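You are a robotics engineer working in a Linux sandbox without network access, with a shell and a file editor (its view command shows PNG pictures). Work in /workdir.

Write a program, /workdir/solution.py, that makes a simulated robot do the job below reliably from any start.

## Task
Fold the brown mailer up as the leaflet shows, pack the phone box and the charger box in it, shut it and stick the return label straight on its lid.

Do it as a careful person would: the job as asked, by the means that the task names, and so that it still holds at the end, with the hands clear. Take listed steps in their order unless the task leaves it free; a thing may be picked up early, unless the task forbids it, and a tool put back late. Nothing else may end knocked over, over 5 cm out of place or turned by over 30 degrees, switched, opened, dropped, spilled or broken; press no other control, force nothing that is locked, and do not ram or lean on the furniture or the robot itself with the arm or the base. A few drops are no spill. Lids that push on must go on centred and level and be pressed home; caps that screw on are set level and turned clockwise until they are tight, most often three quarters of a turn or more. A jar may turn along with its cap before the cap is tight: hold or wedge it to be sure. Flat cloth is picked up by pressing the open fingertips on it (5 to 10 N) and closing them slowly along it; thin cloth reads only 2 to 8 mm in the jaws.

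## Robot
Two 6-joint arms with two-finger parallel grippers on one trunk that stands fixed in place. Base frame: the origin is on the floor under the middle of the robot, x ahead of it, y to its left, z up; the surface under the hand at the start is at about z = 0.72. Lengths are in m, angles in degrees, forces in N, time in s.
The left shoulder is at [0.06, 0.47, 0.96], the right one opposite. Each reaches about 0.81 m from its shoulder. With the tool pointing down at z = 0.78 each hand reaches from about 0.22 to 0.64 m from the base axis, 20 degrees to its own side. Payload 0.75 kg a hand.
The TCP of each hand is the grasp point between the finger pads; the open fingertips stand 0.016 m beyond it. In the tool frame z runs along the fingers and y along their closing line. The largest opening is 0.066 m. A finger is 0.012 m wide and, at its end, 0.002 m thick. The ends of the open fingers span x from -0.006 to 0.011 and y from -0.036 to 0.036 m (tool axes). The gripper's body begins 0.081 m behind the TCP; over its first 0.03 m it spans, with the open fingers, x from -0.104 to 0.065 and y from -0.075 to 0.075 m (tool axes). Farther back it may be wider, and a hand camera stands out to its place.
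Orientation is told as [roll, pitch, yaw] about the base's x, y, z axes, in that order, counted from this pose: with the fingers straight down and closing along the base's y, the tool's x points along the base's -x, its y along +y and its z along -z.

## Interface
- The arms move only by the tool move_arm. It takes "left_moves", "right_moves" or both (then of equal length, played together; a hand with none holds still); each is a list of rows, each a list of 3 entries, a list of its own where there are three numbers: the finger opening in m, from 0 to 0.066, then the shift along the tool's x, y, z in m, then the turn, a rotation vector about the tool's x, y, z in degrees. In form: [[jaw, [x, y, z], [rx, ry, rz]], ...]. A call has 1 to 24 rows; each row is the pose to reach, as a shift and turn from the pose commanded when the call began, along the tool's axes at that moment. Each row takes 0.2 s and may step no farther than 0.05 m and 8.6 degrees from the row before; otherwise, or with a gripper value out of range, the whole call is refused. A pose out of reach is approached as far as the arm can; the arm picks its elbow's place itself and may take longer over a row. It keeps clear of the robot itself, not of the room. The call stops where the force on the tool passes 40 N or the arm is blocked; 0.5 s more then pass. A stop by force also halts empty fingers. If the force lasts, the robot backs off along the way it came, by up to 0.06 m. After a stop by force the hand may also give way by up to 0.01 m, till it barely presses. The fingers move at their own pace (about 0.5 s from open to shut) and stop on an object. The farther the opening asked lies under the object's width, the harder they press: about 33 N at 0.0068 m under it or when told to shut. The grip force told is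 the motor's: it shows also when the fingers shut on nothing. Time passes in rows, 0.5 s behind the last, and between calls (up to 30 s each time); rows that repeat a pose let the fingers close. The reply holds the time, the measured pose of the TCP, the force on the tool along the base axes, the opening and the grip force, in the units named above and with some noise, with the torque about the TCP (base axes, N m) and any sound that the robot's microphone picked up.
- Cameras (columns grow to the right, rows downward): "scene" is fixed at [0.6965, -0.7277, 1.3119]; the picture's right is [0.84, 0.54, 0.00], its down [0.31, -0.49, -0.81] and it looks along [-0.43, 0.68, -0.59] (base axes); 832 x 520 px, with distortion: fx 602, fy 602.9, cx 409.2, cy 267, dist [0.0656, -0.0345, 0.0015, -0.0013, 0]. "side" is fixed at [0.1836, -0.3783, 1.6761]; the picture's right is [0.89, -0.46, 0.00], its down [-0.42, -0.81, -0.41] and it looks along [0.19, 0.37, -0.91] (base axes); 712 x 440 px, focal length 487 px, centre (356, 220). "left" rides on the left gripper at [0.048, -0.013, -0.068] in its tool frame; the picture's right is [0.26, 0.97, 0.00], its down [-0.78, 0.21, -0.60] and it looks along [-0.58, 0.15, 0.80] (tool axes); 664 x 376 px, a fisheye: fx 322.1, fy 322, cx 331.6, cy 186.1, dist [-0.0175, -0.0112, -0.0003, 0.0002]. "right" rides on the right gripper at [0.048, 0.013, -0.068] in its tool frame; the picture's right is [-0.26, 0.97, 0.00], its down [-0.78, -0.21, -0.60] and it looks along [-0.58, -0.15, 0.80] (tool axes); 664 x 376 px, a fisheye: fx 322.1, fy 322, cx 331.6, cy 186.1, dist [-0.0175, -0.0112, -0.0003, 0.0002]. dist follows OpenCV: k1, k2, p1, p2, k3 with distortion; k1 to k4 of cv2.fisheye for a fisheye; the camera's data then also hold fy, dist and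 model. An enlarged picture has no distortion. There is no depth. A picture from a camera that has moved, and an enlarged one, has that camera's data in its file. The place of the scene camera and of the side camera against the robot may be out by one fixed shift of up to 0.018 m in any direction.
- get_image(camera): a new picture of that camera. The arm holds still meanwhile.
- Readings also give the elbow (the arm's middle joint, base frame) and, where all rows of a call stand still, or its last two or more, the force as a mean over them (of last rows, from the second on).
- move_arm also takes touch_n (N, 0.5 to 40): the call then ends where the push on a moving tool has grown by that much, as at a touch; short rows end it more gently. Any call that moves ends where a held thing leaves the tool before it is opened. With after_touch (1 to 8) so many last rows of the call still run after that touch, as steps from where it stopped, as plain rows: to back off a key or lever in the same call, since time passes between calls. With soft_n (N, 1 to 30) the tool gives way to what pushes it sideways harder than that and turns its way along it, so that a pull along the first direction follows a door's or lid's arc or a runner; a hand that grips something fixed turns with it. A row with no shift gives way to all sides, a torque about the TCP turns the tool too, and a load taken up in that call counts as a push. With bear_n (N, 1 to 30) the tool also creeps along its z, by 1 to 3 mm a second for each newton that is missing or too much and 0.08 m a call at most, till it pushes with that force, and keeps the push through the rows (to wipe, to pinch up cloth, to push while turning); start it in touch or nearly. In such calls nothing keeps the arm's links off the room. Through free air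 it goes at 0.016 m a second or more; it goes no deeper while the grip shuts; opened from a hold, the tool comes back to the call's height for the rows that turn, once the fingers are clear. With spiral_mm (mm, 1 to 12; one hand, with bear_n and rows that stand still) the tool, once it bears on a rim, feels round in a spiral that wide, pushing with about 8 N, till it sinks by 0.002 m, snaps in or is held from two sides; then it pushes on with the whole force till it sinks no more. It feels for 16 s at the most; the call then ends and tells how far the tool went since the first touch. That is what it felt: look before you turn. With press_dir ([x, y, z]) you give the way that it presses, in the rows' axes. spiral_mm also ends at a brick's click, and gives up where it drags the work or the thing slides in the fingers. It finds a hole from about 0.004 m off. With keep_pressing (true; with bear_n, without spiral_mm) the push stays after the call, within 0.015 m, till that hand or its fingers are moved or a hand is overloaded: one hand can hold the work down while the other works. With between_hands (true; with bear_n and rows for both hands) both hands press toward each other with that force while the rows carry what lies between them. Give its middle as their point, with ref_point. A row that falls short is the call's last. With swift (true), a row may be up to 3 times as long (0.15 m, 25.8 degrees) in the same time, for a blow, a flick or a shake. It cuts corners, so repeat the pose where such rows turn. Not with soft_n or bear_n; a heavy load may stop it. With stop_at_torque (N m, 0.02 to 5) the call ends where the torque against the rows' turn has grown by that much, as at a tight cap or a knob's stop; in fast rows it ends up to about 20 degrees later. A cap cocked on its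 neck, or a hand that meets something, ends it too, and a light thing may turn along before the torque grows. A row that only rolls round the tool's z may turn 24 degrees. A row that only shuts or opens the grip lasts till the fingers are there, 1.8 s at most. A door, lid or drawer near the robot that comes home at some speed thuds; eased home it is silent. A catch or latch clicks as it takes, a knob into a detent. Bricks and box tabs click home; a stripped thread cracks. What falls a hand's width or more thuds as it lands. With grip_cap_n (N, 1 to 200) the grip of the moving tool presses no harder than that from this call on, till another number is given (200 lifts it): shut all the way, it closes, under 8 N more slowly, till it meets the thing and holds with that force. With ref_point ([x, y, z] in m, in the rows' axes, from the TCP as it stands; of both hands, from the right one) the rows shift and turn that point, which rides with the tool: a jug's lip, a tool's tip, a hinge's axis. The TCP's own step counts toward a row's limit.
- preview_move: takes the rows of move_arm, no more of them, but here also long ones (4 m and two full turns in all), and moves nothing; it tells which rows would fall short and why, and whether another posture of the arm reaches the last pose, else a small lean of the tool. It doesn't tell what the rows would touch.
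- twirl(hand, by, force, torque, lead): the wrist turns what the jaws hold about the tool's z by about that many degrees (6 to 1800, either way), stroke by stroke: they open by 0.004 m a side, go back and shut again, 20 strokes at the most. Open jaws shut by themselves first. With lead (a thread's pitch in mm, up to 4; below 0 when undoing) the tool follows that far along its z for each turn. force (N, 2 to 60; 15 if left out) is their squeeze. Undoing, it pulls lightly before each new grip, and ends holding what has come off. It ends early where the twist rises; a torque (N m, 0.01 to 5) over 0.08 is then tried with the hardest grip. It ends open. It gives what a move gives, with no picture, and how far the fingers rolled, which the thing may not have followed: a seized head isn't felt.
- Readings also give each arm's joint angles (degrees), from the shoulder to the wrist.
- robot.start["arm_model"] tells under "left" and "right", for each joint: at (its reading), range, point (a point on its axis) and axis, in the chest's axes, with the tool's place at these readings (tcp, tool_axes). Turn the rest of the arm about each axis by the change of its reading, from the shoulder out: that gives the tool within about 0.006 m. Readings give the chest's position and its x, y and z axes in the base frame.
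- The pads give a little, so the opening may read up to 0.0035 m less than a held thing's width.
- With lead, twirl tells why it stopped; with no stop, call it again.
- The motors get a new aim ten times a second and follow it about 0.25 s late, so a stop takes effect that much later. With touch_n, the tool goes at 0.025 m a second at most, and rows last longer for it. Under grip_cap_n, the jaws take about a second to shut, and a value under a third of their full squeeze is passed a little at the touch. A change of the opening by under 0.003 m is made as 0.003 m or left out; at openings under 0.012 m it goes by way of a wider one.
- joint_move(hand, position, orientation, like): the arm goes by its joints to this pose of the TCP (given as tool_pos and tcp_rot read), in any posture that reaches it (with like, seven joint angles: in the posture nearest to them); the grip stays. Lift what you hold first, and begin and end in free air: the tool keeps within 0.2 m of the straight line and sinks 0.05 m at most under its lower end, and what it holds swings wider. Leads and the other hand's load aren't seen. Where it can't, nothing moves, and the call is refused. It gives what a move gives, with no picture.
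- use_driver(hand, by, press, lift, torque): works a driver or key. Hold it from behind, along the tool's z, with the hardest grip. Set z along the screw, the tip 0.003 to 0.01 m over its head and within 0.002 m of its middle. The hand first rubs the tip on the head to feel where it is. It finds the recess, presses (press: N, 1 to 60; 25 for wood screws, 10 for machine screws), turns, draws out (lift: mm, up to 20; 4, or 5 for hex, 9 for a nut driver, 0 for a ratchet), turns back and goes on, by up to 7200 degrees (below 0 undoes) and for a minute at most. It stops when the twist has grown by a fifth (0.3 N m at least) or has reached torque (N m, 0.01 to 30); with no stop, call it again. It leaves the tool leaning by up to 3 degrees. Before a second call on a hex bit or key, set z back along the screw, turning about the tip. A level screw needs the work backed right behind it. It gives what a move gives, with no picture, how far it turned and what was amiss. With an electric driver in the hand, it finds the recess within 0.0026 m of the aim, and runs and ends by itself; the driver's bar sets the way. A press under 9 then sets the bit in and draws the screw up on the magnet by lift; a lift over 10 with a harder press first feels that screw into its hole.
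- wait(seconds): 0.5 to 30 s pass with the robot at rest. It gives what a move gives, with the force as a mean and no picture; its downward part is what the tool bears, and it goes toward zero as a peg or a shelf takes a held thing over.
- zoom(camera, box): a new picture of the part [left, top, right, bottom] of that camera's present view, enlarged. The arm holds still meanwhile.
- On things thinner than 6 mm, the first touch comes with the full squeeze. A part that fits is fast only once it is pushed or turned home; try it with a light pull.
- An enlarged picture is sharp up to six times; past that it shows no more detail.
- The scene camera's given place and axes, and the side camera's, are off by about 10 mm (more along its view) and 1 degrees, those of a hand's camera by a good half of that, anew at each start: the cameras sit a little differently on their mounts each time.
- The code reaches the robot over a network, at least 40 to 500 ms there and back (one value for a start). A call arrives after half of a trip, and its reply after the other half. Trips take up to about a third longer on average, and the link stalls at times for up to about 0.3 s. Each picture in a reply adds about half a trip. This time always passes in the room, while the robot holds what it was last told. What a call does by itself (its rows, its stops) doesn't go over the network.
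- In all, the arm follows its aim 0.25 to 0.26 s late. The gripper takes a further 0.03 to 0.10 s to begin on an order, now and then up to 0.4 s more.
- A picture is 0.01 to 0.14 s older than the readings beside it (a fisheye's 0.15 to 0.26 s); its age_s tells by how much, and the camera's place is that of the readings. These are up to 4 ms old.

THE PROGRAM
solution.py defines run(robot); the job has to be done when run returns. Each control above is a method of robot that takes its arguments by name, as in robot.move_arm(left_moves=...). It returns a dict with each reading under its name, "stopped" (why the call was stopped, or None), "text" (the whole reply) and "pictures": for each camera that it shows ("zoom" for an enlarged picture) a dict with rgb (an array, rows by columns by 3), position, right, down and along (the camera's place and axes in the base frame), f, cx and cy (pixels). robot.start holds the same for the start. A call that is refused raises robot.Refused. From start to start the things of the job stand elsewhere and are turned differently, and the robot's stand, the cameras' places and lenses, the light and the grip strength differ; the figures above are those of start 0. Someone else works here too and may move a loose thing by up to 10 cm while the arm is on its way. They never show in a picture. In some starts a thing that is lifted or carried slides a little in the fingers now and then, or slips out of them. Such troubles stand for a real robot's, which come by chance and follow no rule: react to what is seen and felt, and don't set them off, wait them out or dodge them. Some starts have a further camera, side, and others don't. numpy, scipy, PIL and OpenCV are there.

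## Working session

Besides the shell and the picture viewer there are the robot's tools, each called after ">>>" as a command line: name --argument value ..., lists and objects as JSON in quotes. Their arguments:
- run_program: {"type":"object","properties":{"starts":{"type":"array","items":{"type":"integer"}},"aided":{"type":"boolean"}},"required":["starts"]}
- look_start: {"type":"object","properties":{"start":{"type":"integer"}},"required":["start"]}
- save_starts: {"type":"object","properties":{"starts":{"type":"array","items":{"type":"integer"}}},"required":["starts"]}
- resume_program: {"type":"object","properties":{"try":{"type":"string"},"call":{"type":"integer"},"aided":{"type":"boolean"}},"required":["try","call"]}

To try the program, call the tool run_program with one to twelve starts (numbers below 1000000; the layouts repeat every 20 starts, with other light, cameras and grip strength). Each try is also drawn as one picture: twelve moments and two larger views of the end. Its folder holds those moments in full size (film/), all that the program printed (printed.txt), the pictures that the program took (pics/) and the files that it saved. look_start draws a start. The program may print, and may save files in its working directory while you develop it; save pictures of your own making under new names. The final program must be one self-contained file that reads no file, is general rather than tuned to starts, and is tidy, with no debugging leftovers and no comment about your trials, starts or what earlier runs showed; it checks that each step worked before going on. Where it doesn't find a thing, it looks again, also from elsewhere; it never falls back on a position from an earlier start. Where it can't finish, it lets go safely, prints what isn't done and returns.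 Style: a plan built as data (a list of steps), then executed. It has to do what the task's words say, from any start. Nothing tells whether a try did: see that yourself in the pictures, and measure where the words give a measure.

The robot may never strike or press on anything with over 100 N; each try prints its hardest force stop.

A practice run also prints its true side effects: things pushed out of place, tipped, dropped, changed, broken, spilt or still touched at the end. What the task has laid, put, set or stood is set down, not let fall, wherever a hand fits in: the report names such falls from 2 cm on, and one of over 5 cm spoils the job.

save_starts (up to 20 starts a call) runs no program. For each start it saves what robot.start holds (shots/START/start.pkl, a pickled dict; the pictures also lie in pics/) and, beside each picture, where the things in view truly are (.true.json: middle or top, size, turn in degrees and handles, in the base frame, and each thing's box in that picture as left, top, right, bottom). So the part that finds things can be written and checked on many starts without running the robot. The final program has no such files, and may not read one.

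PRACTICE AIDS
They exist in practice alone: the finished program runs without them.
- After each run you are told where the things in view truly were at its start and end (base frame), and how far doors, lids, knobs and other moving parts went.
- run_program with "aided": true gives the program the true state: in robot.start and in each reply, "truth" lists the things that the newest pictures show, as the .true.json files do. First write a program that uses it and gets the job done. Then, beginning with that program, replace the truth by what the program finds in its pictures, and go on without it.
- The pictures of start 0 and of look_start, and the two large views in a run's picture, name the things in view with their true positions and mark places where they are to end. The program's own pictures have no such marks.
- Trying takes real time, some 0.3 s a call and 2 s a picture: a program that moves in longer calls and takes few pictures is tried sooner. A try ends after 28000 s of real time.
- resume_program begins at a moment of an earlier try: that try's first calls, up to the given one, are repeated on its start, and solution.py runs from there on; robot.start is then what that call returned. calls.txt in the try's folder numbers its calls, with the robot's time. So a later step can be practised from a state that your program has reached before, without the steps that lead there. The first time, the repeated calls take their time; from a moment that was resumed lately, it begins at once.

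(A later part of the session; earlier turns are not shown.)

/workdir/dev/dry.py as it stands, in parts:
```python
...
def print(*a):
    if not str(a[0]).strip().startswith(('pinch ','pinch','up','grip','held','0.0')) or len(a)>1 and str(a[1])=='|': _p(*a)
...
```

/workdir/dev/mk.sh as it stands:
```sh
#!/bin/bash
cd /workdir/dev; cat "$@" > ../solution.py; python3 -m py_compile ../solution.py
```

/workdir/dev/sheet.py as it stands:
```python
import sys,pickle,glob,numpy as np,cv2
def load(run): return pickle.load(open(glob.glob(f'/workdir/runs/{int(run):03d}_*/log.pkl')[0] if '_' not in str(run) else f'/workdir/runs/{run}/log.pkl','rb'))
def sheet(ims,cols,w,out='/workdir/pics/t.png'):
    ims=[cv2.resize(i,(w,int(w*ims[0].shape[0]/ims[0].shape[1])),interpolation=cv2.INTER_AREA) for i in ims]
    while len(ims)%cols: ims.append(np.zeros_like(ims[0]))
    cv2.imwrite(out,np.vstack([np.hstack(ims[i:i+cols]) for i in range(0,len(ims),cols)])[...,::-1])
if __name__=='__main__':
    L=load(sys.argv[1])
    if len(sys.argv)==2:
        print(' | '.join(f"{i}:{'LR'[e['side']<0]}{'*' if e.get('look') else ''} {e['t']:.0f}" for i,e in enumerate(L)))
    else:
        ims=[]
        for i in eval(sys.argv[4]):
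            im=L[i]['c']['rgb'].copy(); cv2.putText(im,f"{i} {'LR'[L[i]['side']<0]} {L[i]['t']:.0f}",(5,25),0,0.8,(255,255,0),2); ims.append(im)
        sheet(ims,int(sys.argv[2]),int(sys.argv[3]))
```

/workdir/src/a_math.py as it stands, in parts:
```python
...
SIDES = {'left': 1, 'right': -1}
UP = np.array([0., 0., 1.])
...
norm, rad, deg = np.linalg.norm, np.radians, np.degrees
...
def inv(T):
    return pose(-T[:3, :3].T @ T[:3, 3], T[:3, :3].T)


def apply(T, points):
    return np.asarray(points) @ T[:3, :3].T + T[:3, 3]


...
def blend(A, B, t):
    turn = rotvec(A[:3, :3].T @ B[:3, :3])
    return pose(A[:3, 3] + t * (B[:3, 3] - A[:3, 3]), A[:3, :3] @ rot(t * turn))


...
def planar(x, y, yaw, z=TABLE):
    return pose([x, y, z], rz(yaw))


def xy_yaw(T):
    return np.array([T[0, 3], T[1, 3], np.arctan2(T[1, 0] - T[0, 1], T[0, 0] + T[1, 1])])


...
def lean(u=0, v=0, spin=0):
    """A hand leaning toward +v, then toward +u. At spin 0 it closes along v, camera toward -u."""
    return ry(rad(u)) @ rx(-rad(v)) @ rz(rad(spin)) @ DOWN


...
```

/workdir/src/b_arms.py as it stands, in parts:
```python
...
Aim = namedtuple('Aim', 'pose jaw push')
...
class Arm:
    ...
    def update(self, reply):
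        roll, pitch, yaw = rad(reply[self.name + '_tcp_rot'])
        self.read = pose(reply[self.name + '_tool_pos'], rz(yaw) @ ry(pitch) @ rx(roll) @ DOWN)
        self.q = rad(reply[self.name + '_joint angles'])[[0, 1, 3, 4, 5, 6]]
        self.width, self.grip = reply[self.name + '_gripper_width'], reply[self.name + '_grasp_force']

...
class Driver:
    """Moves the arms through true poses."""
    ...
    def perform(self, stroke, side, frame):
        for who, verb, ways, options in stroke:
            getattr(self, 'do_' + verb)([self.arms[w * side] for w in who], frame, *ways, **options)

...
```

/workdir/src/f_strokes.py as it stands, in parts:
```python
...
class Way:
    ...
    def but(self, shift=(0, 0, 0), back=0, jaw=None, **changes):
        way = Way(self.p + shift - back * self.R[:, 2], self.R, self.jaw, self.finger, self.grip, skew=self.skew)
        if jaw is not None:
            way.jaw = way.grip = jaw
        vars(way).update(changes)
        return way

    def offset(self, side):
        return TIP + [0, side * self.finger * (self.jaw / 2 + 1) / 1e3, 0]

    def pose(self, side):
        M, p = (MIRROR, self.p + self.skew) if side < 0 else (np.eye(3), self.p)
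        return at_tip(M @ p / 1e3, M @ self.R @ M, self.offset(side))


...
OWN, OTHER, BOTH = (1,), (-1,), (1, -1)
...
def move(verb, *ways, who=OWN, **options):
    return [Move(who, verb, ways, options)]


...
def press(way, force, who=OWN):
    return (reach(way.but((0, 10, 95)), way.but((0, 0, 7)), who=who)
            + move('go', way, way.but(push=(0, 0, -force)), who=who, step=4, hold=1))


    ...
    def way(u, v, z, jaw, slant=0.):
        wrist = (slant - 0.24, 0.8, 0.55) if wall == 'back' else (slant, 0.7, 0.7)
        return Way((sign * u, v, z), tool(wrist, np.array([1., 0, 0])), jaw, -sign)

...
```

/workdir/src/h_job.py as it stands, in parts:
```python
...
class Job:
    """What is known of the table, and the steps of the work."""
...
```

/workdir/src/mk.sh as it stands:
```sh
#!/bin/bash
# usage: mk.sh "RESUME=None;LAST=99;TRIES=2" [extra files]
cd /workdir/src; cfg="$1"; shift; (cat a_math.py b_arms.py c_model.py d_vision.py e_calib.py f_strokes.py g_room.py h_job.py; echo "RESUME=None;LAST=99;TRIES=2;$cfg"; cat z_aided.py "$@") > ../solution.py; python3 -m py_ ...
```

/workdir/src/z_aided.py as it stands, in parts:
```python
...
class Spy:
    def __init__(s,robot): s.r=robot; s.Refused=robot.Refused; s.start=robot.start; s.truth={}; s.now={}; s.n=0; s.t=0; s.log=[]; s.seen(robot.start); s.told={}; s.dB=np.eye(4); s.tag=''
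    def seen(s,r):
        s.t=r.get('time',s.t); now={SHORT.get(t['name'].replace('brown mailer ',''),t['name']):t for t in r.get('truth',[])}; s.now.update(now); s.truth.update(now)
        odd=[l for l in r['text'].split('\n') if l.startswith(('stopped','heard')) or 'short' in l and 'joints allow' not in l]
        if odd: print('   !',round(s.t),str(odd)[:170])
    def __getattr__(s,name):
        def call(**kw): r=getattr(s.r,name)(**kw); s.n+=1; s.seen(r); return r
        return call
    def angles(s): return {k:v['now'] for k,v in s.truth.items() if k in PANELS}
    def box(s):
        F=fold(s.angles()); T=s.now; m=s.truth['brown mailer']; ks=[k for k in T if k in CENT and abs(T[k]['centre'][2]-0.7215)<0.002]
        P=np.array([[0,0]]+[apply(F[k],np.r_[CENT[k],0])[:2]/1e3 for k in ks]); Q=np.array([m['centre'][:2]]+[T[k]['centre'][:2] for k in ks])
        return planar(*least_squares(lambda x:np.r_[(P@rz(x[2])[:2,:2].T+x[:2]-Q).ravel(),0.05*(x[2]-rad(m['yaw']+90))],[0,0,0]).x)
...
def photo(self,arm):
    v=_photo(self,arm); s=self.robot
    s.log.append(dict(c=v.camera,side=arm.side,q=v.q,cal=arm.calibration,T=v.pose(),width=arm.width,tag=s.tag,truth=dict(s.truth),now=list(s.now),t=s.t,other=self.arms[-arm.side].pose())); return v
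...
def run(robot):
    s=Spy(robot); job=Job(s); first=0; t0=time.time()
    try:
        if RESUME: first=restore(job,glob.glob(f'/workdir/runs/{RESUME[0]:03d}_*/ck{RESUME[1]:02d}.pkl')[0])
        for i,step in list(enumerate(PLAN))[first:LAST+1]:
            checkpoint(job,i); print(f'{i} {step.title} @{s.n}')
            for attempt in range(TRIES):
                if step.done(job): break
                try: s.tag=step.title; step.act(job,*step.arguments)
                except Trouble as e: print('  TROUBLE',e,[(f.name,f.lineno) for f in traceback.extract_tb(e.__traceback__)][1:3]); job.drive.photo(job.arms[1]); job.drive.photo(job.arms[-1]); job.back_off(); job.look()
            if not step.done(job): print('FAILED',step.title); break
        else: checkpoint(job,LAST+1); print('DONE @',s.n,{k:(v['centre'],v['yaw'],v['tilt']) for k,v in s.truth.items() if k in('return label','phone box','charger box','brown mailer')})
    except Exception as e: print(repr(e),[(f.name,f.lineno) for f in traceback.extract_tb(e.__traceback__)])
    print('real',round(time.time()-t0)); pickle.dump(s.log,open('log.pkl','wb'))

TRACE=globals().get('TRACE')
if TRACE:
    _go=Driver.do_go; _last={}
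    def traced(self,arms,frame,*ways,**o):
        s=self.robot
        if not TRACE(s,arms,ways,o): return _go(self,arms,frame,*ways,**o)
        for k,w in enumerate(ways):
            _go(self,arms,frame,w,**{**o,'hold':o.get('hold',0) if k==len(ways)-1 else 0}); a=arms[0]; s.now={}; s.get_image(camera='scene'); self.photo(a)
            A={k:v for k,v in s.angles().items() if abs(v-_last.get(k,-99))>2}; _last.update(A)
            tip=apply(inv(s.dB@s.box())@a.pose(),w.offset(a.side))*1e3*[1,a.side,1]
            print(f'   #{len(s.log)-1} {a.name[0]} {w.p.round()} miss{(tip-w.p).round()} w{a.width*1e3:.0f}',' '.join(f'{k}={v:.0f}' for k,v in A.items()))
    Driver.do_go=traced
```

>>> run_program --starts '[0,9,4]' --aided true

```text
start 0: the program ran to its end; ended at 253 s after 144 calls; force stops 2, the hardest at 40 N; side effects: none; picture: runs/061_start0/film.png
truly, at the start (base frame, m): brown mailer middle [0.232, -0.017, 0.721], turned -86.0 degrees; phone box middle [0.59, 0.134, 0.729], turned -25.0 degrees; brown mailer inside top [0.236, -0.017, 0.723], turned -86.0 degrees; charger box middle [0.458, 0.197, 0.729], turned -1.0 degrees; return label middle [0.398, -0.395, 0.795], turned -94.0 degrees; brown mailer right back ear middle [0.324, -0.131, 0.721], turned to 0.0 degrees (shut 90.0, open 0.0); brown mailer right lid wing middle [0.41, -0.114, 0.721], turned to 0.0 degrees (shut 90.0, open 0.0); brown mailer left lid wing middle [0.396, 0.102, 0.721], turned to 0.0 degrees (shut 90.0, open 0.0); brown mailer left back ear middle [0.309, 0.108, 0.721], turned to 0.0 degrees (shut 90.0, open 0.0); brown mailer right wall top middle [0.242, -0.178, 0.721], turned to 0.0 degrees (shut 90.0, open 0.0); brown mailer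 right inner wall middle [0.244, -0.21, 0.721], turned to 0.0 degrees (shut 90.0, open 0.0); brown mailer right outer wall middle [0.24, -0.145, 0.721], turned to -0.0 degrees (shut 90.0, open 0.0); brown mailer lid middle [0.402, -0.006, 0.721], turned to -0.0 degrees (shut 90.0, open 0.0); brown mailer back wall middle [0.318, -0.011, 0.721], turned to -0.0 degrees (shut 90.0, open 0.0); brown mailer left wall top middle [0.221, 0.144, 0.721], turned to 0.0 degrees (shut 90.0, open 0.0); brown mailer left outer wall middle [0.224, 0.111, 0.721], turned to -0.0 degrees (shut 90.0, open 0.0)
truly, at the end (base frame, m): brown mailer middle [0.313, 0.03, 0.721], turned -106.0 degrees; phone box middle [0.59, 0.134, 0.729], turned -25.0 degrees; brown mailer inside top [0.317, 0.028, 0.723], turned -106.0 degrees; charger box middle [0.458, 0.197, 0.729], turned -1.0 degrees; return label middle [0.398, -0.395, 0.795], turned -94.0 degrees; brown mailer left inner wall middle [0.366, 0.215, 0.722], turned to -0.0 degrees (shut 90.0, open 0.0); brown mailer right inner wall middle [0.259, -0.156, 0.722], turned to -0.0 degrees (shut 90.0, open 0.0); brown mailer left wall top middle [0.357, 0.184, 0.722], turned to -0.0 degrees (shut 90.0, open 0.0); brown mailer left front ear middle [0.287, 0.162, 0.749], turned to -3.0 degrees (shut 90.0, open 0.0); brown mailer right wall top middle [0.268, -0.125, 0.722], turned to -0.0 degrees (shut 90.0, open 0.0); brown mailer left outer wall middle [0.348, 0.153, 0.722], turned to 0.0 degrees (shut 90.0, open 0.0); brown mailer right front ear middle [0.222, -0.069, 0.749], turned to -1.1 degrees (shut 90.0, open 0.0); brown mailer right outer wall middle [0.277, -0.093, 0.722], turned to 0.0 degrees (shut 90.0, open 0.0); brown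 mailer right back ear middle [0.361, -0.109, 0.722], turned to 1.1 degrees (shut 90.0, open 0.0); brown mailer left back ear middle [0.427, 0.121, 0.722], turned to 0.4 degrees (shut 90.0, open 0.0); brown mailer right lid wing middle [0.447, -0.122, 0.722], turned to 0.7 degrees (shut 90.0, open 0.0)
truly, parts that move: brown mailer right back ear turns from 90 (shut) to 0 (open) degrees: 0 at the start, 0 to 1.4 on the way, 1.1 at the end; brown mailer right lid wing turns from 90 (shut) to 0 (open) degrees: 0 at the start, 0 to 0.7 on the way, 0.7 at the end; brown mailer left lid wing turns from 90 (shut) to 0 (open) degrees: 0 at the start, 0 to 0.4 on the way, 0.4 at the end; brown mailer left back ear turns from 90 (shut) to 0 (open) degrees: 0 at the start, 0 to 0.5 on the way, 0.4 at the end; brown mailer right wall top turns from 90 (shut) to 0 (open) degrees: 0 at the start, 0 to 0 on the way, -0 at the end; brown mailer right inner wall turns from 90 (shut) to 0 (open) degrees: 0 at the start, 0 to 0 on the way, -0 at the end; brown mailer right outer wall turns from 90 (shut) to 0 (open) degrees: -0 at the start, -0 to 0.2 on the way, 0 at the end; brown mailer lid turns from 90 (shut) to 0 (open) degrees: -0 at the start, -0 to 0.1 on the way, 0 at the end
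0 find the mailer @1
survey 16 [0.4 0.3 0.4 0.4 0.2 0.9 0.3 0.5 0.3 0.3 0.4 1.3 0.4 0.6 0.4 0.2]
dB [3.81  0.2   0.093]
  59s  | moved [0. 0.] -0.0
1 raise the front wall @46
  plan 34 opt0 [0.315 0.03 ] -16 tow=0 gap 22 margin 8 lee 16
   ! 80 ['stopped in row 10 (right hand): the force on the tool passed its limit at 40 N (the readings are from after the stop); the commanded pose is now the measured one']
  TROUBLE stopped in row 10 (right hand): the force on the tool passed its limit at 40 N (the readings are from after the stop); the commanded pose is now the measured one [('raise_wall', 1225), ('make_room', 1203)]
  94s  | moved [39. 19.] -9.0
  plan 32 opt0 [0.315 0.03 ] -16 tow=0 gap 22 margin 8 lee 16
   ! 108 ['stopped in row 7 (right hand): the force on the tool passed its limit at 40 N (the readings are from after the stop); the commanded pose is now the measured one']
  TROUBLE stopped in row 7 (right hand): the force on the tool passed its limit at 40 N (the readings are from after the stop); the commanded pose is now the measured one [('raise_wall', 1225), ('make_room', 1203)]
  122s  | moved [22. 15.] -6.0
  plan 31 opt0 [0.315 0.03 ] -16 tow=0 gap 22 margin 8 lee 16
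  146s  | moved [-1. -0.] 0.0
  plan 5 opt0 [0.314 0.03 ] -16 tow=None gap 22 margin 6 lee 16
  164s front_earL=14 | moved [ 2. -2.] 1.0
  253s front=83 front_earL=-3 | moved [1. 3.] -2.0
FAILED raise the front wall
real 160

start 9: the program ran to its end; ended at 638 s after 288 calls; force stops 0; side effects: pa box right front ear is still touched; picture: runs/061_start9/film.png
truly, at the start (base frame, m): brown mailer middle [0.342, -0.013, 0.721], turned -113.0 degrees; phone box middle [0.529, 0.198, 0.729], turned 114.0 degrees; brown mailer inside top [0.345, -0.015, 0.723], turned -113.0 degrees; charger box middle [0.266, 0.251, 0.729], turned -116.0 degrees; return label middle [0.485, -0.296, 0.795], turned -103.0 degrees; brown mailer right back ear middle [0.374, -0.156, 0.721], turned to 0.0 degrees (shut 90.0, open 0.0); brown mailer right lid wing middle [0.458, -0.179, 0.721], turned to 0.0 degrees (shut 90.0, open 0.0); brown mailer right outer wall middle [0.292, -0.131, 0.721], turned to -0.0 degrees (shut 90.0, open 0.0); brown mailer right wall top middle [0.28, -0.162, 0.721], turned to 0.0 degrees (shut 90.0, open 0.0); brown mailer right inner wall middle [0.267, -0.191, 0.721], turned to 0.0 degrees (shut 90.0, open 0.0); brown mailer back wall middle [0.421, -0.046, 0.721], turned to -0.0 degrees (shut 90.0, open 0.0); label feeder middle [0.526, -0.306, 0.757], turned -103.0 degrees; brown mailer lid middle [0.499, -0.078, 0.721], turned to -0.0 degrees (shut 90.0, open 0.0); brown mailer right front ear middle [0.217, -0.091, 0.721], turned to -0.0 degrees (shut 90.0, open 0.0); brown mailer left front ear middle [0.309, 0.13, 0.721], turned to -0.0 degrees (shut 90.0, open 0.0); brown mailer left wall top middle [0.403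, 0.136, 0.721], turned to 0.0 degrees (shut 90.0, open 0.0)
truly, at the end (base frame, m): brown mailer middle [0.299, 0.097, 0.721], turned -136.0 degrees; phone box middle [0.532, 0.197, 0.729], turned 114.0 degrees; brown mailer inside top [0.302, 0.094, 0.723], turned -136.0 degrees; charger box middle [0.266, 0.251, 0.729], turned -116.0 degrees; return label middle [0.485, -0.296, 0.795], turned -103.0 degrees; brown mailer right lid wing middle [0.273, -0.032, 0.835], turned to -10.7 degrees (shut 90.0, open 0.0); brown mailer left front ear middle [0.348, 0.219, 0.75], turned to -3.1 degrees (shut 90.0, open 0.0); brown mailer right back ear middle [0.255, -0.03, 0.749], turned to -1.1 degrees (shut 90.0, open 0.0); brown mailer left inner wall middle [0.438, 0.231, 0.723], turned to 0.8 degrees (shut 90.0, open 0.0); brown mailer left wall top middle [0.415, 0.208, 0.722], turned to 0.7 degrees (shut 90.0, open 0.0); brown mailer left lid wing middle [0.427, 0.121, 0.835], turned to 0.1 degrees (shut 90.0, open 0.0); brown mailer tuck flap middle [0.356, 0.038, 0.915], turned to 0.3 degrees (shut 90.0, open 0.0); brown mailer left outer wall middle [0.391, 0.186, 0.722], turned to 0.6 degrees (shut 90.0, open 0.0); brown mailer lid middle [0.348, 0.046, 0.835], turned to -0.7 degrees (shut 90.0, open 0.0); brown mailer right inner wall middle [0.16, -0.037, 0.722], turned to -0.1 degrees (shut 90.0, open 0.0); brown mailer right wall top middle [0.183, -0.015, 0.722], turned to 0.7 degrees (shut 90.0, open 0.0)
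truly, parts that move: brown mailer right back ear turns from 90 (shut) to 0 (open) degrees: 0 at the start, -2.7 to 0.5 on the way, -1.1 at the end; brown mailer right lid wing turns from 90 (shut) to 0 (open) degrees: 0 at the start, -26.5 to 0.4 on the way, -10.7 at the end; brown mailer right outer wall turns from 90 (shut) to 0 (open) degrees: -0 at the start, -0 to 0.9 on the way, 0.1 at the end; brown mailer right wall top turns from 90 (shut) to 0 (open) degrees: 0 at the start, 0 to 0.7 on the way, 0.7 at the end; brown mailer right inner wall turns from 90 (shut) to 0 (open) degrees: 0 at the start, -0.1 to 0 on the way, -0.1 at the end; brown mailer back wall turns from 90 (shut) to 0 (open) degrees: -0 at the start, -0 to 142.3 on the way, 83.3 at the end; brown mailer lid turns from 90 (shut) to 0 (open) degrees: -0 at the start, -9 to 1.1 on the way, -0.7 at the end; brown mailer right front ear turns from 90 (shut) to 0 (open) degrees: -0 at the start, -22.4 to 6.5 on the way, 5.2 at the end
d [-0. -0.] 0.0
1 raise the front wall @46
  plan 33 opt0 [0.325 0.02 ] -20 tow=0 gap 23 margin 7 lee 15
  94s  | moved [ 7. -4.] -1.0
  plan 8 opt0 [0.328 0.017] -22 tow=None gap 33 margin 6 lee 14
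  113s front_earL=13 | moved [2. 1.] 2.0
  202s front=86 front_earL=-2 front_earR=-10 | moved [1. 1.] -1.0
2 raise the back wall @108
  plan 34 opt0 [0.29 0.03] -16 tow=0 gap 22 margin 41 lee 9
  229s  | moved [5. 1.] -2.0
  plan 18 opt1 [0.297 0.029] -18 tow=None gap 19 margin 35 lee 7
  250s back_earL=12 | moved [ 2. -6.] 1.0
  342s front=111 back=83 wingR=-18 | moved [-42.  76.] -27.0
  plan 1200 opt0 [0.325 0.04 ] -8 tow=1 gap 22 margin 48 lee 23
   ! 380 ["right hand out of reach, approached as far as the arm can: row 10 (row 10: the arm would meet the robot's body; short by 0.025 m and 0.0 degrees)"]
   ! 383 ["right hand out of reach, approached as far as the arm can: row 5 (row 5: the arm would meet the robot's body; short by 0.005 m and 0.0 degrees)"]
  396s front=105 back=12 front_earR=3 wingR=-8 | moved [-57.  58.] -33.0
  plan 1098 opt0 [0.279 0.107] -42 tow=None gap -18 margin -19 lee 10
   ! 437 ["right hand out of reach, approached as far as the arm can: row 11 (row 11: the arm would meet the robot's body; short by 0.025 m and 0.0 degrees)"]
   ! 439 ["right hand out of reach, approached as far as the arm can: row 4 (row 4: the arm would meet the robot's body; short by 0.006 m and 0.0 degrees)"]
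  TROUBLE the left hand does not hold what it should [('raise_wall', 1221), ('work_at', 1210)]
  458s front_earR=6 | moved [-0. -0.] 0.0
  plan 36 opt0 [0.29 0.03] -16 tow=0 gap 22 margin 45 lee 9
  488s front=101 back=6 | moved [-26.  63.] -30.0
  plan 60 opt0 [0.29 0.03] -16 tow=0 gap 22 margin 45 lee 9
  517s  | moved [-24.  65.] -32.0
  plan 105 opt0 [0.29 0.03] -16 tow=0 gap 22 margin 45 lee 9
  545s  | moved [-21.  69.] -35.0
  plan 1304 opt1 [0.29  0.093] -47 tow=None gap -24 margin -21 lee 5
   ! 555 ["right hand out of reach, approached as far as the arm can: row 10 (row 10: the arm would meet the robot's body; short by 0.004 m and 0.0 degrees)"]
   ! 557 ["right hand out of reach, approached as far as the arm can: row 4 (row 4: the arm would meet the robot's body; short by 0.007 m and 0.0 degrees)"]
   ! 572 ["right hand out of reach, approached as far as the arm can: row 1 (row 1: the arm would meet the robot's body; short by 0.008 m and 1.0 degrees)"]
  638s front=98 back=83 back_earL=-1 | moved [1. 7.] 1.0
FAILED raise the back wall
real 469

start 4: the program ran to its end; ended at 1089 s after 526 calls; force stops 5, the hardest at 45 N; side effects: none; picture: runs/061_start4/film.png
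truly, at the start (base frame, m): brown mailer middle [0.294, 0.004, 0.721], turned -84.0 degrees; phone box middle [0.471, 0.245, 0.729], turned 47.0 degrees; brown mailer inside top [0.298, 0.004, 0.723], turned -84.0 degrees; charger box middle [0.588, 0.176, 0.729], turned 5.0 degrees; return label middle [0.452, -0.274, 0.795], turned -110.0 degrees; brown mailer right outer wall middle [0.307, -0.124, 0.721], turned to -0.0 degrees (shut 90.0, open 0.0); brown mailer right wall top middle [0.31, -0.157, 0.721], turned to 0.0 degrees (shut 90.0, open 0.0); brown mailer right back ear middle [0.39, -0.107, 0.721], turned to 0.0 degrees (shut 90.0, open 0.0); brown mailer right inner wall middle [0.314, -0.189, 0.721], turned to 0.0 degrees (shut 90.0, open 0.0); brown mailer right front ear middle [0.222, -0.124, 0.721], turned to -0.0 degrees (shut 90.0, open 0.0); brown mailer left back ear middle [0.367, 0.131, 0.721], turned to 0.0 degrees (shut 90.0, open 0.0); brown mailer left lid wing middle [0.454, 0.129, 0.721], turned to 0.0 degrees (shut 90.0, open 0.0); brown mailer back wall middle [0.38, 0.012, 0.721], turned to -0.0 degrees (shut 90.0, open 0.0); brown mailer right lid wing middle [0.476, -0.088, 0.721], turned to 0.0 degrees (shut 90.0, open 0.0); brown mailer left inner wall middle [0.275, 0.196, 0.721], turned to 0.0 degrees (shut 90.0, open 0.0); brown mailer left wall top middle [0.278, 0.164, 0.721], turned to 0.0 degrees (shut 90.0, open 0.0)
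truly, at the end (base frame, m): brown mailer middle [0.334, 0.082, 0.722], turned -96.0 degrees; phone box middle [0.473, 0.246, 0.729], turned 48.0 degrees; brown mailer inside top [0.338, 0.082, 0.723], turned -96.0 degrees; charger box middle [0.588, 0.176, 0.729], turned 5.0 degrees; return label middle [0.452, -0.274, 0.795], turned -110.0 degrees; brown mailer left inner wall middle [0.346, 0.199, 0.798], turned to 44.8 degrees (shut 90.0, open 0.0); brown mailer left wall top middle [0.347, 0.216, 0.772], turned to 31.0 degrees (shut 90.0, open 0.0); brown mailer right lid wing middle [0.409, -0.035, 0.832], turned to -0.6 degrees (shut 90.0, open 0.0); brown mailer left lid wing middle [0.431, 0.182, 0.832], turned to -0.9 degrees (shut 90.0, open 0.0); brown mailer right inner wall middle [0.315, -0.109, 0.728], turned to 12.5 degrees (shut 90.0, open 0.0); brown mailer right wall top middle [0.318, -0.078, 0.722], turned to 0.6 degrees (shut 90.0, open 0.0); brown mailer left outer wall middle [0.345, 0.198, 0.745], turned to 52.0 degrees (shut 90.0, open 0.0); brown mailer left back ear middle [0.383, 0.174, 0.755], turned to 87.5 degrees (shut 90.0, open 0.0); brown mailer left front ear middle [0.307, 0.181, 0.753], turned to 88.5 degrees (shut 90.0, open 0.0); brown mailer right back ear middle [0.364, -0.016, 0.755], turned to 89.6 degrees (shut 90.0, open 0.0); brown mailer right front ear middle [0.289, -0.009, 0.753], turned to 89.9 degrees (shut 90.0, open 0.0)
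truly, parts that move: brown mailer right outer wall turns from 90 (shut) to 0 (open) degrees: -0 at the start, -0.2 to 0.6 on the way, 0 at the end; brown mailer right wall top turns from 90 (shut) to 0 (open) degrees: 0 at the start, -0.5 to 6.1 on the way, 0.6 at the end; brown mailer right back ear turns from 90 (shut) to 0 (open) degrees: 0 at the start, -9.1 to 159.5 on the way, 89.6 at the end; brown mailer right inner wall turns from 90 (shut) to 0 (open) degrees: 0 at the start, -0.5 to 34.7 on the way, 12.5 at the end; brown mailer right front ear turns from 90 (shut) to 0 (open) degrees: -0 at the start, -12.7 to 167 on the way, 89.9 at the end; brown mailer left back ear turns from 90 (shut) to 0 (open) degrees: 0 at the start, -41.6 to 159.7 on the way, 87.5 at the end; brown mailer left lid wing turns from 90 (shut) to 0 (open) degrees: 0 at the start, -1.1 to 7.3 on the way, -0.9 at the end; brown mailer back wall turns from 90 (shut) to 0 (open) degrees: -0 at the start, -0 to 145.1 on the way, 75.4 at the end
ap 13 margin 43 lee 9
   ! 688 ['stopped in row 19 (right hand): the held thing left the tool; the commanded pose is now the measured one']
  719s back_earR=90 | moved [29. 19.] 18.0
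  plan 31 opt0 [ 0.355 -0.03 ] 0 tow=0 gap 22 margin 19 lee 24
  751s  | moved [11.  5.] 5.0
  plan 41 opt0 [ 0.368 -0.024] 3 tow=None gap 2 margin 23 lee 23
  794s front_earR=90 | moved [ 1. -1.] 0.0
6 fold the left ears in @375
  plan 49 opt0 [0.32 0.14] 0 tow=0 gap 24 margin 9 lee 9
  822s  | moved [  9. -18.] -2.0
  plan 43 opt0 [0.332 0.123] -1 tow=None gap 8 margin 20 lee 9
   ! 846 ['stopped in row 19 (left hand): the held thing left the tool; the commanded pose is now the measured one']
   ! 848 ['stopped in row 1 (left hand): the held thing left the tool; the commanded pose is now the measured one']
  882s back=75 back_earL=88 | moved [ -2. -28.] -5.0
  plan 20 opt0 [0.33  0.095] -6 tow=None gap 18 margin 14 lee 9
  923s front_earL=89 | moved [1. 2.] -1.0
7 roll the left side over @442
  plan 20 opt0 [0.331 0.096] -6 tow=None gap 18 margin 15 lee 9
   ! 965 ['stopped in row 14 (left hand): the force on the tool passed its limit at 43 N (the readings are from after the stop); the commanded pose is now the measured one']
  TROUBLE stopped in row 14 (left hand): the force on the tool passed its limit at 43 N (the readings are from after the stop); the commanded pose is now the measured one [('roll_side', 1249), ('work', 1206)]
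  983s outerL=51 topL=31 innerL=22 | moved [  3. -10.] 0.0
  plan 16 opt0 [0.333 0.086] -6 tow=None gap 18 margin 17 lee 9
   ! 1018 ['stopped in row 14 (left hand): the force on the tool passed its limit at 44 N (the readings are from after the stop); the commanded pose is now the measured one']
  TROUBLE stopped in row 14 (left hand): the force on the tool passed its limit at 44 N (the readings are from after the stop); the commanded pose is now the measured one [('roll_side', 1249), ('work', 1206)]
  1035s innerL=45 | moved [ 3. -6.] 0.0
  plan 8 opt0 [0.335 0.08 ] -6 tow=None gap 25 margin 19 lee 9
   ! 1070 ['stopped in row 14 (left hand): the force on the tool passed its limit at 45 N (the readings are from after the stop); the commanded pose is now the measured one']
  TROUBLE stopped in row 14 (left hand): the force on the tool passed its limit at 45 N (the readings are from after the stop); the commanded pose is now the measured one [('roll_side', 1249), ('work', 1206)]
  1088s  | moved [2. 1.] -0.0
FAILED roll the left side over
real 597
```

```bash
cd /workdir/runs; ls -ld --time-style=full-iso 061*/ 061*/log.pkl 061*/ck00.pkl | cut -c30-; head -38 061_start4/printed.txt | cut -c1-160; cd ../dev; python3 sheet.py 061_start9
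```

```text
4096 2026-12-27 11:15:11.790494587 +0000 061_start0/
5362 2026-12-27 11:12:23.730502135 +0000 061_start0/ck00.pkl
7472 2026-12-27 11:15:03.490494960 +0000 061_start0/log.pkl
4096 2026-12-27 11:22:40.594474432 +0000 061_start4/
5457 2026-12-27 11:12:23.579929694 +0000 061_start4/ck00.pkl
7214 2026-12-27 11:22:20.150475350 +0000 061_start4/log.pkl
4096 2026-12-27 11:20:31.262480240 +0000 061_start9/
5322 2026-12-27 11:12:23.400917344 +0000 061_start9/ck00.pkl
3975 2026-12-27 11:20:12.582481079 +0000 061_start9/log.pkl
0 find the mailer @1
survey 16 [0.4 0.8 0.5 1.5 0.2 0.6 0.2 0.4 0.6 0.2 0.3 1.  0.4 0.7 0.5 0.4]
dB [ 2.017 -1.606  0.743]
  70s  | moved [-0. -0.] -0.0
1 raise the front wall @46
  plan 30 opt0 [0.325 0.03 ] -4 tow=0 gap 22 margin 7 lee 23
   ! 92 ['stopped in row 5 (right hand): the force on the tool passed its limit at 40 N (the readings are from after the stop); the commanded pose is now the me
  TROUBLE stopped in row 5 (right hand): the force on the tool passed its limit at 40 N (the readings are from after the stop); the commanded pose is now the me
  108s  | moved [8. 5.] -2.0
  plan 29 opt0 [0.325 0.03 ] -4 tow=0 gap 22 margin 7 lee 23
  141s  | moved [-2. -0.] 0.0
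  plan 3 opt0 [0.325 0.026] -2 tow=None gap 25 margin 6 lee 23
  164s front_earL=14 | moved [ 2. -1.] 1.0
  257s front=84 front_earL=-0 | moved [0. 1.] -0.0
2 raise the back wall @126
  plan 36 opt1 [0.295 0.03 ] 0 tow=0 gap 22 margin 10 lee 14
  290s  | moved [ 6. -1.] -2.0
  plan 28 opt1 [0.302 0.028] -1 tow=None gap 12 margin 19 lee 13
  312s back_earL=14 | moved [ 1. -3.] 1.0
   ! 331 ['stopped in row 6 (left hand): the force on the tool passed its limit at 40 N (the readings are from after the stop); the commanded pose is now the me
  TROUBLE stopped in row 6 (left hand): the force on the tool passed its limit at 40 N (the readings are from after the stop); the commanded pose is now the mea
  348s  | moved [0. 0.] -0.0
  plan 28 opt1 [0.303 0.025] -0 tow=None gap 12 margin 19 lee 12
  446s front=92 back=81 back_earL=3 | moved [-3.  6.] -4.0
  plan 20 opt0 [0.301 0.032] -5 tow=None gap 13 margin 12 lee 21
  540s front=83 back=86 back_earL=-10 back_earR=-9 | moved [ 3. 23.] -1.0
3 loosen the left side @230
  plan 14 opt0 [0.305 0.054] -6 tow=None gap 39 margin 4 lee 22
  562s innerL=12 | moved [ 3. -2.] 1.0
4 loosen the right side @243
  plan 30 opt0 [ 0.345 -0.03 ] 0 tow=0 gap 24 margin 6 lee 24
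  591s  | moved [4. 4.] -1.0
  plan 2 opt0 [ 0.348 -0.026] -1 tow=None gap 24 margin 11 lee 24
  610s back=80 | moved [1. 4.] -0.0
  plan 3 opt0 [ 0.349 -0.021] -1 tow=None gap 25 margin 15 lee 23
   ! 625 ['stopped in row 4 (right hand): the held thing left the tool; the commanded pose is now the measured one']
  632s innerR=12 | moved [1. 2.] -0.0
5 fold the right ears in @288
0:L 6 | 1:L 10 | 2:L 12 | 3:L 14 | 4:L 17 | 5:L 20 | 6:L 23 | 7:L 28 | 8:R 32 | 9:R 35 | 10:R 37 | 11:R 39 | 12:R 43 | 13:R 45 | 14:R 49 | 15:R 54 | 16:L* 60 | 17:R* 60 | 18:L 62 | 19:L 64 | 20:R 65 | 21:L* 94 | 22:R* 94 | 23:L* 113 | 24:R* 113 | 25:L* 202 | 26:R* 202 | 27:L* 229 | 28:R* 229 | 29:L* 250 | 30:R* 250 | 31:L* 342 | 32:R* 342 | 33:L* 396 | 34:R* 396 | 35:L 442 | 36:R 442 | 37:L* 458 | 38:R* 458 | 39:L* 488 | 40:R* 488 | 41:L* 517 | 42:R* 517 | 43:L* 545 | 44:R* 545 | 45:L* 638 | 46:R* 638
```

View /workdir/runs/061_start9/film.png

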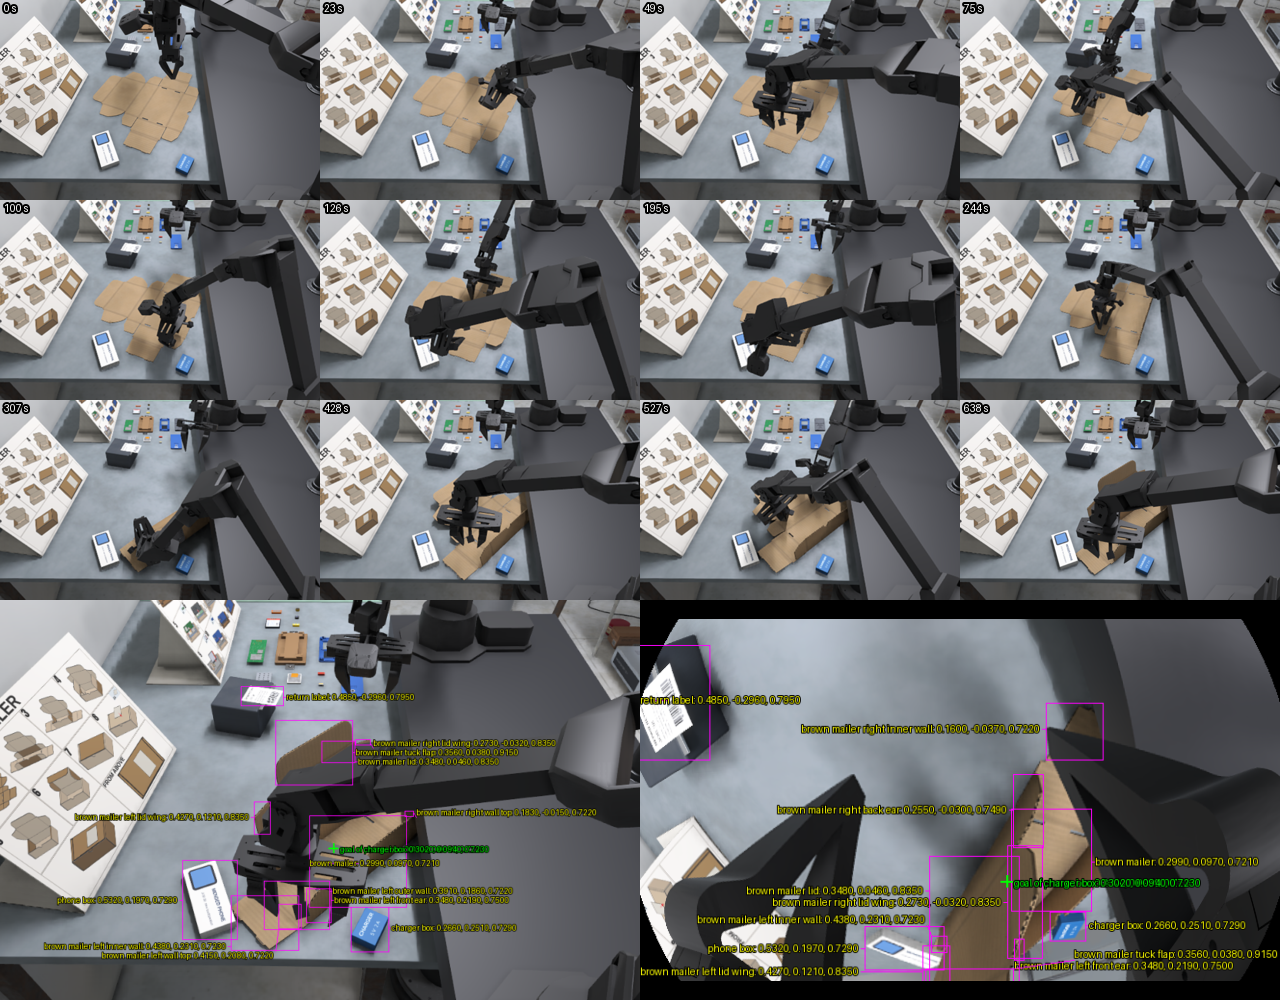

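```bash
cd /workdir/src; python3 - <<'E'
s=open('z_aided.py').read()
s=s.replace("def call(**kw): r=getattr(s.r,name)(**kw); s.n+=1; s.seen(r); return r",
"def call(**kw):\n            r=getattr(s.r,name)(**kw); s.n+=1; s.seen(r)\n            if 'left_tool_pos' in r: s.last=r; s.calls.append((s.n,name,s.tag,kw,{k:v for k,v in r.items() if k not in('pictures','truth')}))\n            return r")
s=s.replace("s.log=[];","s.log=[]; s.calls=[];")
s=s.replace("pickle.dump(s.log,open('log.pkl','wb'))","pickle.dump(s.log,open('log.pkl','wb')); pickle.dump(s.calls,open('calls.pkl','wb'))")
s=s.replace("print('   !',round(s.t),str(odd)[:170])","print('   !',round(s.t),re.sub(r'\\(the readings.*|; the commanded.*|stopped in |the force on the tool passed its limit|, approached as far as the arm can','',' '.join(odd))[:130])")
s=s.replace("print('  TROUBLE',e,","print('  TROUBLE',str(e)[:60],")
i=s.index("TRACE=globals()")
s=s[:i]+'''TRACE=globals().get('TRACE')
if TRACE:
    _go=Driver.do_go; _last={}
    def traced(self,arms,frame,*ways,**o):
        s=self.robot; mode=TRACE(s,arms,ways,o)
        if not mode: return _go(self,arms,frame,*ways,**o)
        for k,w in enumerate(ways):
            try: _go(self,arms,frame,w,**{**o,'hold':o.get('hold',0) if k==len(ways)-1 else 0})
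            finally:
                if mode>1: s.now={}; s.get_image(camera='scene'); self.photo(arms[0])
                A={k:v for k,v in s.angles().items() if abs(v-_last.get(k,-99))>2}; _last.update(A); out=''
                for a in arms:
                    tip=apply(inv(frame)@a.pose(),w.offset(a.side))*1e3*[1,a.side,1]; F=frame[:3,:3].T@s.last[a.name+'_contact_force']*[1,a.side,1]
                    out+=f' {a.name[0]} d{(tip-w.p-(a.side<0)*w.skew).round().astype(int)} F{F.round().astype(int)} w{a.width*1e3:.0f}'
                if mode>1: D=inv(frame)@s.dB@s.box(); out+=f' box{(D[:2,3]*1e3).round().astype(int)}{deg(xy_yaw(D)[2]):.0f}'
                print(f'#{len(s.log)-1} {w.p.round().astype(int)}{out}',' '.join(f'{k}={v:.0f}' for k,v in A.items()))
    Driver.do_go=traced
'''
open('z_aided.py','w').write(s)
E
cat > /tmp/x.py <<'E'
_tow=Job.tow
def tow(self,way,place):
    self.drive.perform(press(way,7,BOTH),1,self.box); goal=planar(*place,self.box[2,3]); print('from',xy_yaw(self.box),'to',place)
    for t in np.linspace(0,1,9)[1:]:
        self.drive.perform(move('go', way.but(push=(0, 0, -7)), who=BOTH, step=8, turn=3), 1, blend(self.box,goal,t))
        print('   ',[(a.trailing.round(1),deg(a.q-a.row.q).round(1)) for a in self.arms.values()][1])
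    raise RuntimeError
Job.tow=tow
E
./mk.sh "RESUME=('061_start0',1);LAST=1;TRIES=1;TRACE=lambda s,arms,ways,o:len(arms)==2" /tmp/x.py; sed -i "s#glob.glob(f'/workdir/runs/{RESUME\[0\]:03d}_\*/ck#glob.glob(f'/workdir/runs/{RESUME[0]}*/ck#" z_aided.py; ./mk.sh "RESUME=('061_start0',1);LAST=1;TRIES=1;TRACE=lambda s,arms,ways,o:len(arms)==2" /tmp/x.py
```

```text
(no output)
```

>>> resume_program --try "061_start0" --call 46 --aided true

```text
start 0: the program ran to its end; ended at 84 s after 17 calls; force stops 0; side effects: pa box back is still touched; picture: runs/062_start0/film.png
truly, at the start (base frame, m): brown mailer middle [0.232, -0.017, 0.721], turned -86.0 degrees; phone box middle [0.59, 0.134, 0.729], turned -25.0 degrees; brown mailer inside top [0.236, -0.017, 0.723], turned -86.0 degrees; charger box middle [0.458, 0.197, 0.729], turned -1.0 degrees; return label middle [0.398, -0.395, 0.795], turned -94.0 degrees; brown mailer right back ear middle [0.324, -0.131, 0.721], turned to 0.0 degrees (shut 90.0, open 0.0); brown mailer right lid wing middle [0.41, -0.114, 0.721], turned to 0.0 degrees (shut 90.0, open 0.0); brown mailer left lid wing middle [0.396, 0.102, 0.721], turned to 0.0 degrees (shut 90.0, open 0.0); brown mailer left back ear middle [0.309, 0.108, 0.721], turned to 0.0 degrees (shut 90.0, open 0.0); brown mailer right wall top middle [0.242, -0.178, 0.721], turned to 0.0 degrees (shut 90.0, open 0.0); brown mailer right inner wall middle [0.244, -0.21, 0.721], turned to 0.0 degrees (shut 90.0, open 0.0); brown mailer right outer wall middle [0.24, -0.145, 0.721], turned to -0.0 degrees (shut 90.0, open 0.0); brown mailer lid middle [0.402, -0.006, 0.721], turned to -0.0 degrees (shut 90.0, open 0.0); brown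 mailer back wall middle [0.318, -0.011, 0.721], turned to -0.0 degrees (shut 90.0, open 0.0); brown mailer left wall top middle [0.221, 0.144, 0.721], turned to 0.0 degrees (shut 90.0, open 0.0); brown mailer left outer wall middle [0.224, 0.111, 0.721], turned to -0.0 degrees (shut 90.0, open 0.0)
truly, at the end (base frame, m): brown mailer middle [0.302, 0.023, 0.722], turned -103.0 degrees; phone box middle [0.59, 0.134, 0.729], turned -25.0 degrees; brown mailer inside top [0.305, 0.022, 0.723], turned -103.0 degrees; charger box middle [0.458, 0.197, 0.729], turned -1.0 degrees; return label middle [0.398, -0.395, 0.795], turned -94.0 degrees; brown mailer left back ear middle [0.411, 0.12, 0.722], turned to 0.4 degrees (shut 90.0, open 0.0); brown mailer right back ear middle [0.357, -0.113, 0.722], turned to 0.7 degrees (shut 90.0, open 0.0); brown mailer back wall middle [0.385, 0.003, 0.721], turned to 0.1 degrees (shut 90.0, open 0.0); brown mailer left lid wing middle [0.493, 0.09, 0.722], turned to 0.3 degrees (shut 90.0, open 0.0); brown mailer right lid wing middle [0.443, -0.122, 0.722], turned to 0.5 degrees (shut 90.0, open 0.0); brown mailer lid middle [0.467, -0.016, 0.721], turned to 0.1 degrees (shut 90.0, open 0.0); brown mailer right outer wall middle [0.272, -0.102, 0.722], turned to 0.0 degrees (shut 90.0, open 0.0); brown mailer left outer wall middle [0.331, 0.148, 0.722], turned to 0.0 degrees (shut 90.0, open 0.0); brown mailer right wall top middle [0.265, -0.134, 0.722], turned to -0.0 degrees (shut 90.0, open 0.0); brown mailer left wall top middle [0.338, 0.18, 0.722], turned to -0.0 degrees (shut 90.0, open 0.0); brown mailer right inner wall middle [0.257, -0.165, 0.722], turned to -0.0 degrees (shut 90.0, open 0.0)
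truly, parts that move: brown mailer right back ear turns from 90 (shut) to 0 (open) degrees: 0 at the start, 0 to 0.7 on the way, 0.7 at the end; brown mailer right lid wing turns from 90 (shut) to 0 (open) degrees: 0 at the start, 0 to 0.5 on the way, 0.5 at the end; brown mailer left lid wing turns from 90 (shut) to 0 (open) degrees: 0 at the start, 0 to 0.3 on the way, 0.3 at the end; brown mailer left back ear turns from 90 (shut) to 0 (open) degrees: 0 at the start, 0 to 0.4 on the way, 0.4 at the end; brown mailer right wall top turns from 90 (shut) to 0 (open) degrees: 0 at the start, 0 to 0 on the way, -0 at the end; brown mailer right inner wall turns from 90 (shut) to 0 (open) degrees: 0 at the start, 0 to 0 on the way, -0 at the end; brown mailer right outer wall turns from 90 (shut) to 0 (open) degrees: -0 at the start, -0 to 0.1 on the way, 0 at the end; brown mailer lid turns from 90 (shut) to 0 (open) degrees: -0 at the start, -0 to 0.1 on the way, 0.1 at the end
1 raise the front wall @1
  plan 34 opt0 [0.315 0.03 ] -16 tow=0 gap 22 margin 8 lee 16
#-1 [90 75 98] l d[0 1 0] F[-4  3  1] w0 r d[0 2 0] F[-3  4  1] w0 back_earR=0 wingR=0 wingL=0 back_earL=0 topR=0 innerR=0 outerR=-0 lid=-0 back=-0 topL=0 outerL=-0 front_earR=-0 innerL=0 tuck=-0 front_earL=-0 front=-0
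#-1 [90 65 10] l d[-1  0  0] F[-2  4  2] w0 r d[1 0 0] F[-2  3  2] w0 
#-1 [90 65  3] l d[-1  0  0] F[-3  3  3] w0 r d[0 0 1] F[-3  3  2] w0 
#-1 [90 65  3] l d[-1 -1  0] F[-3  3 10] w0 r d[ 0  0 -1] F[-1  2  8] w0 
from [ 0.236 -0.017  0.057] to [ 0.315  0.03  -0.279]
#-1 [90 65  3] l d[-13  -3   0] F[-9  7 15] w0 r d[-7  2 -1] F[-9  7 14] w0 
    (array([-1. ,  1. , -1. , -1. , -0.2,  1. ]), array([ 0.4, -0.2,  0.4, -0.3,  0.8, -0.7]))
#-1 [90 65  3] l d[-13  -4   0] F[-10   5  14] w0 r d[-7  3 -1] F[-7  7 16] w0 
    (array([-1. ,  1. , -1. , -1. ,  0.8,  1. ]), array([ 0.4, -0.2,  0.5, -0.7,  0.9, -0. ]))
#-1 [90 65  3] l d[-13  -5   0] F[-10   6  15] w0 r d[-5  3 -1] F[-6  7 15] w0 
    (array([-1.,  1., -1., -1.,  1.,  1.]), array([ 0.3, -0.1,  0.2, -0.3,  1.2, -0.6]))
#-1 [90 65  3] l d[-12  -5   0] F[-8  5 12] w0 r d[-5  3 -1] F[-6  9 16] w0 
    (array([-1.,  1., -1., -1.,  1.,  1.]), array([ 0.3, -0.2,  0.5, -0.3,  0.7, -0.6]))
#-1 [90 65  3] l d[-11  -5   0] F[-10   4  14] w0 r d[-4  3 -1] F[-6  9 16] w0 
    (array([-1.,  1., -1., -1.,  1.,  1.]), array([ 0.3, -0.1,  0.1, -0.8,  1. , -0.1]))
#-1 [90 65  3] l d[-10  -6   0] F[-10   3  13] w0 r d[-4  3 -1] F[-5  9 13] w0 
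    (array([-1.,  1., -1., -1.,  1.,  1.]), array([ 0.2, -0.1,  0.1, -0.3,  1.2, -0.4]))
#-1 [90 65  3] l d[-9 -6  0] F[-9  1 12] w0 r d[-4  4 -1] F[-5  9 13] w0 
    (array([-1.,  1., -1., -1.,  1.,  1.]), array([ 0.3, -0.1,  0. , -0.9,  1.3,  0.5]))
#-1 [90 65  3] l d[-9 -7  0] F[-10   0  13] w0 r d[-3  4 -1] F[-4  9 13] w0 
    (array([-1.,  1., -1., -1.,  1.,  1.]), array([ 0.2, -0.2,  0.3, -0.5,  0.9, -0.1]))
RuntimeError() [('run', 1423), ('raise_wall', 1225), ('make_room', 1203), ('tow', 1453)]
real 12
```

```bash
cd /workdir/src; cat > /tmp/x.py <<'E'
def tow(self,way,place):
    s=self.robot; A=self.box; B=planar(*place,self.box[2,3])
    for step,f,slope in((8,7,16),(4,7,16),(8,4,16),(4,4,16),(8,4,6),(4,2,10)):
      for goal in(B,A):
        w=way.but(R=lean(0,slope)); self.drive.perform(move('go',w.but((0,0,15)),who=BOTH)+move('settle',who=BOTH)+move('go',w,w.but(push=(0,0,-f)),who=BOTH,step=4,hold=1) if (step,f,goal is B)!=(8,7,True) else press(w,f,BOTH),1,self.box)
        try: self.drive.perform(move('go', w.but(push=(0, 0, -f)), who=BOTH, step=step, turn=step*3/8,hold=1), 1, goal)
        except Trouble: pass
        F=[np.round(s.last[n+'_contact_force']).astype(int) for n in SIDES]
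        self.drive.move({a:[Aim(pose(UP*0.015)@a.pose(),0,np.zeros(3))] for a in self.arms.values()})
        s.now={}; s.get_image(camera='scene'); self.box=s.dB@s.box(); D=inv(goal)@self.box
        print(step,f,slope,*F,(D[:2,3]*1e3).round(),deg(xy_yaw(D)[2]).round())
    raise RuntimeError
Job.tow=tow
E
./mk.sh "RESUME=('061_start0',1);LAST=1;TRIES=1" /tmp/x.py
```

```text
(no output)
```

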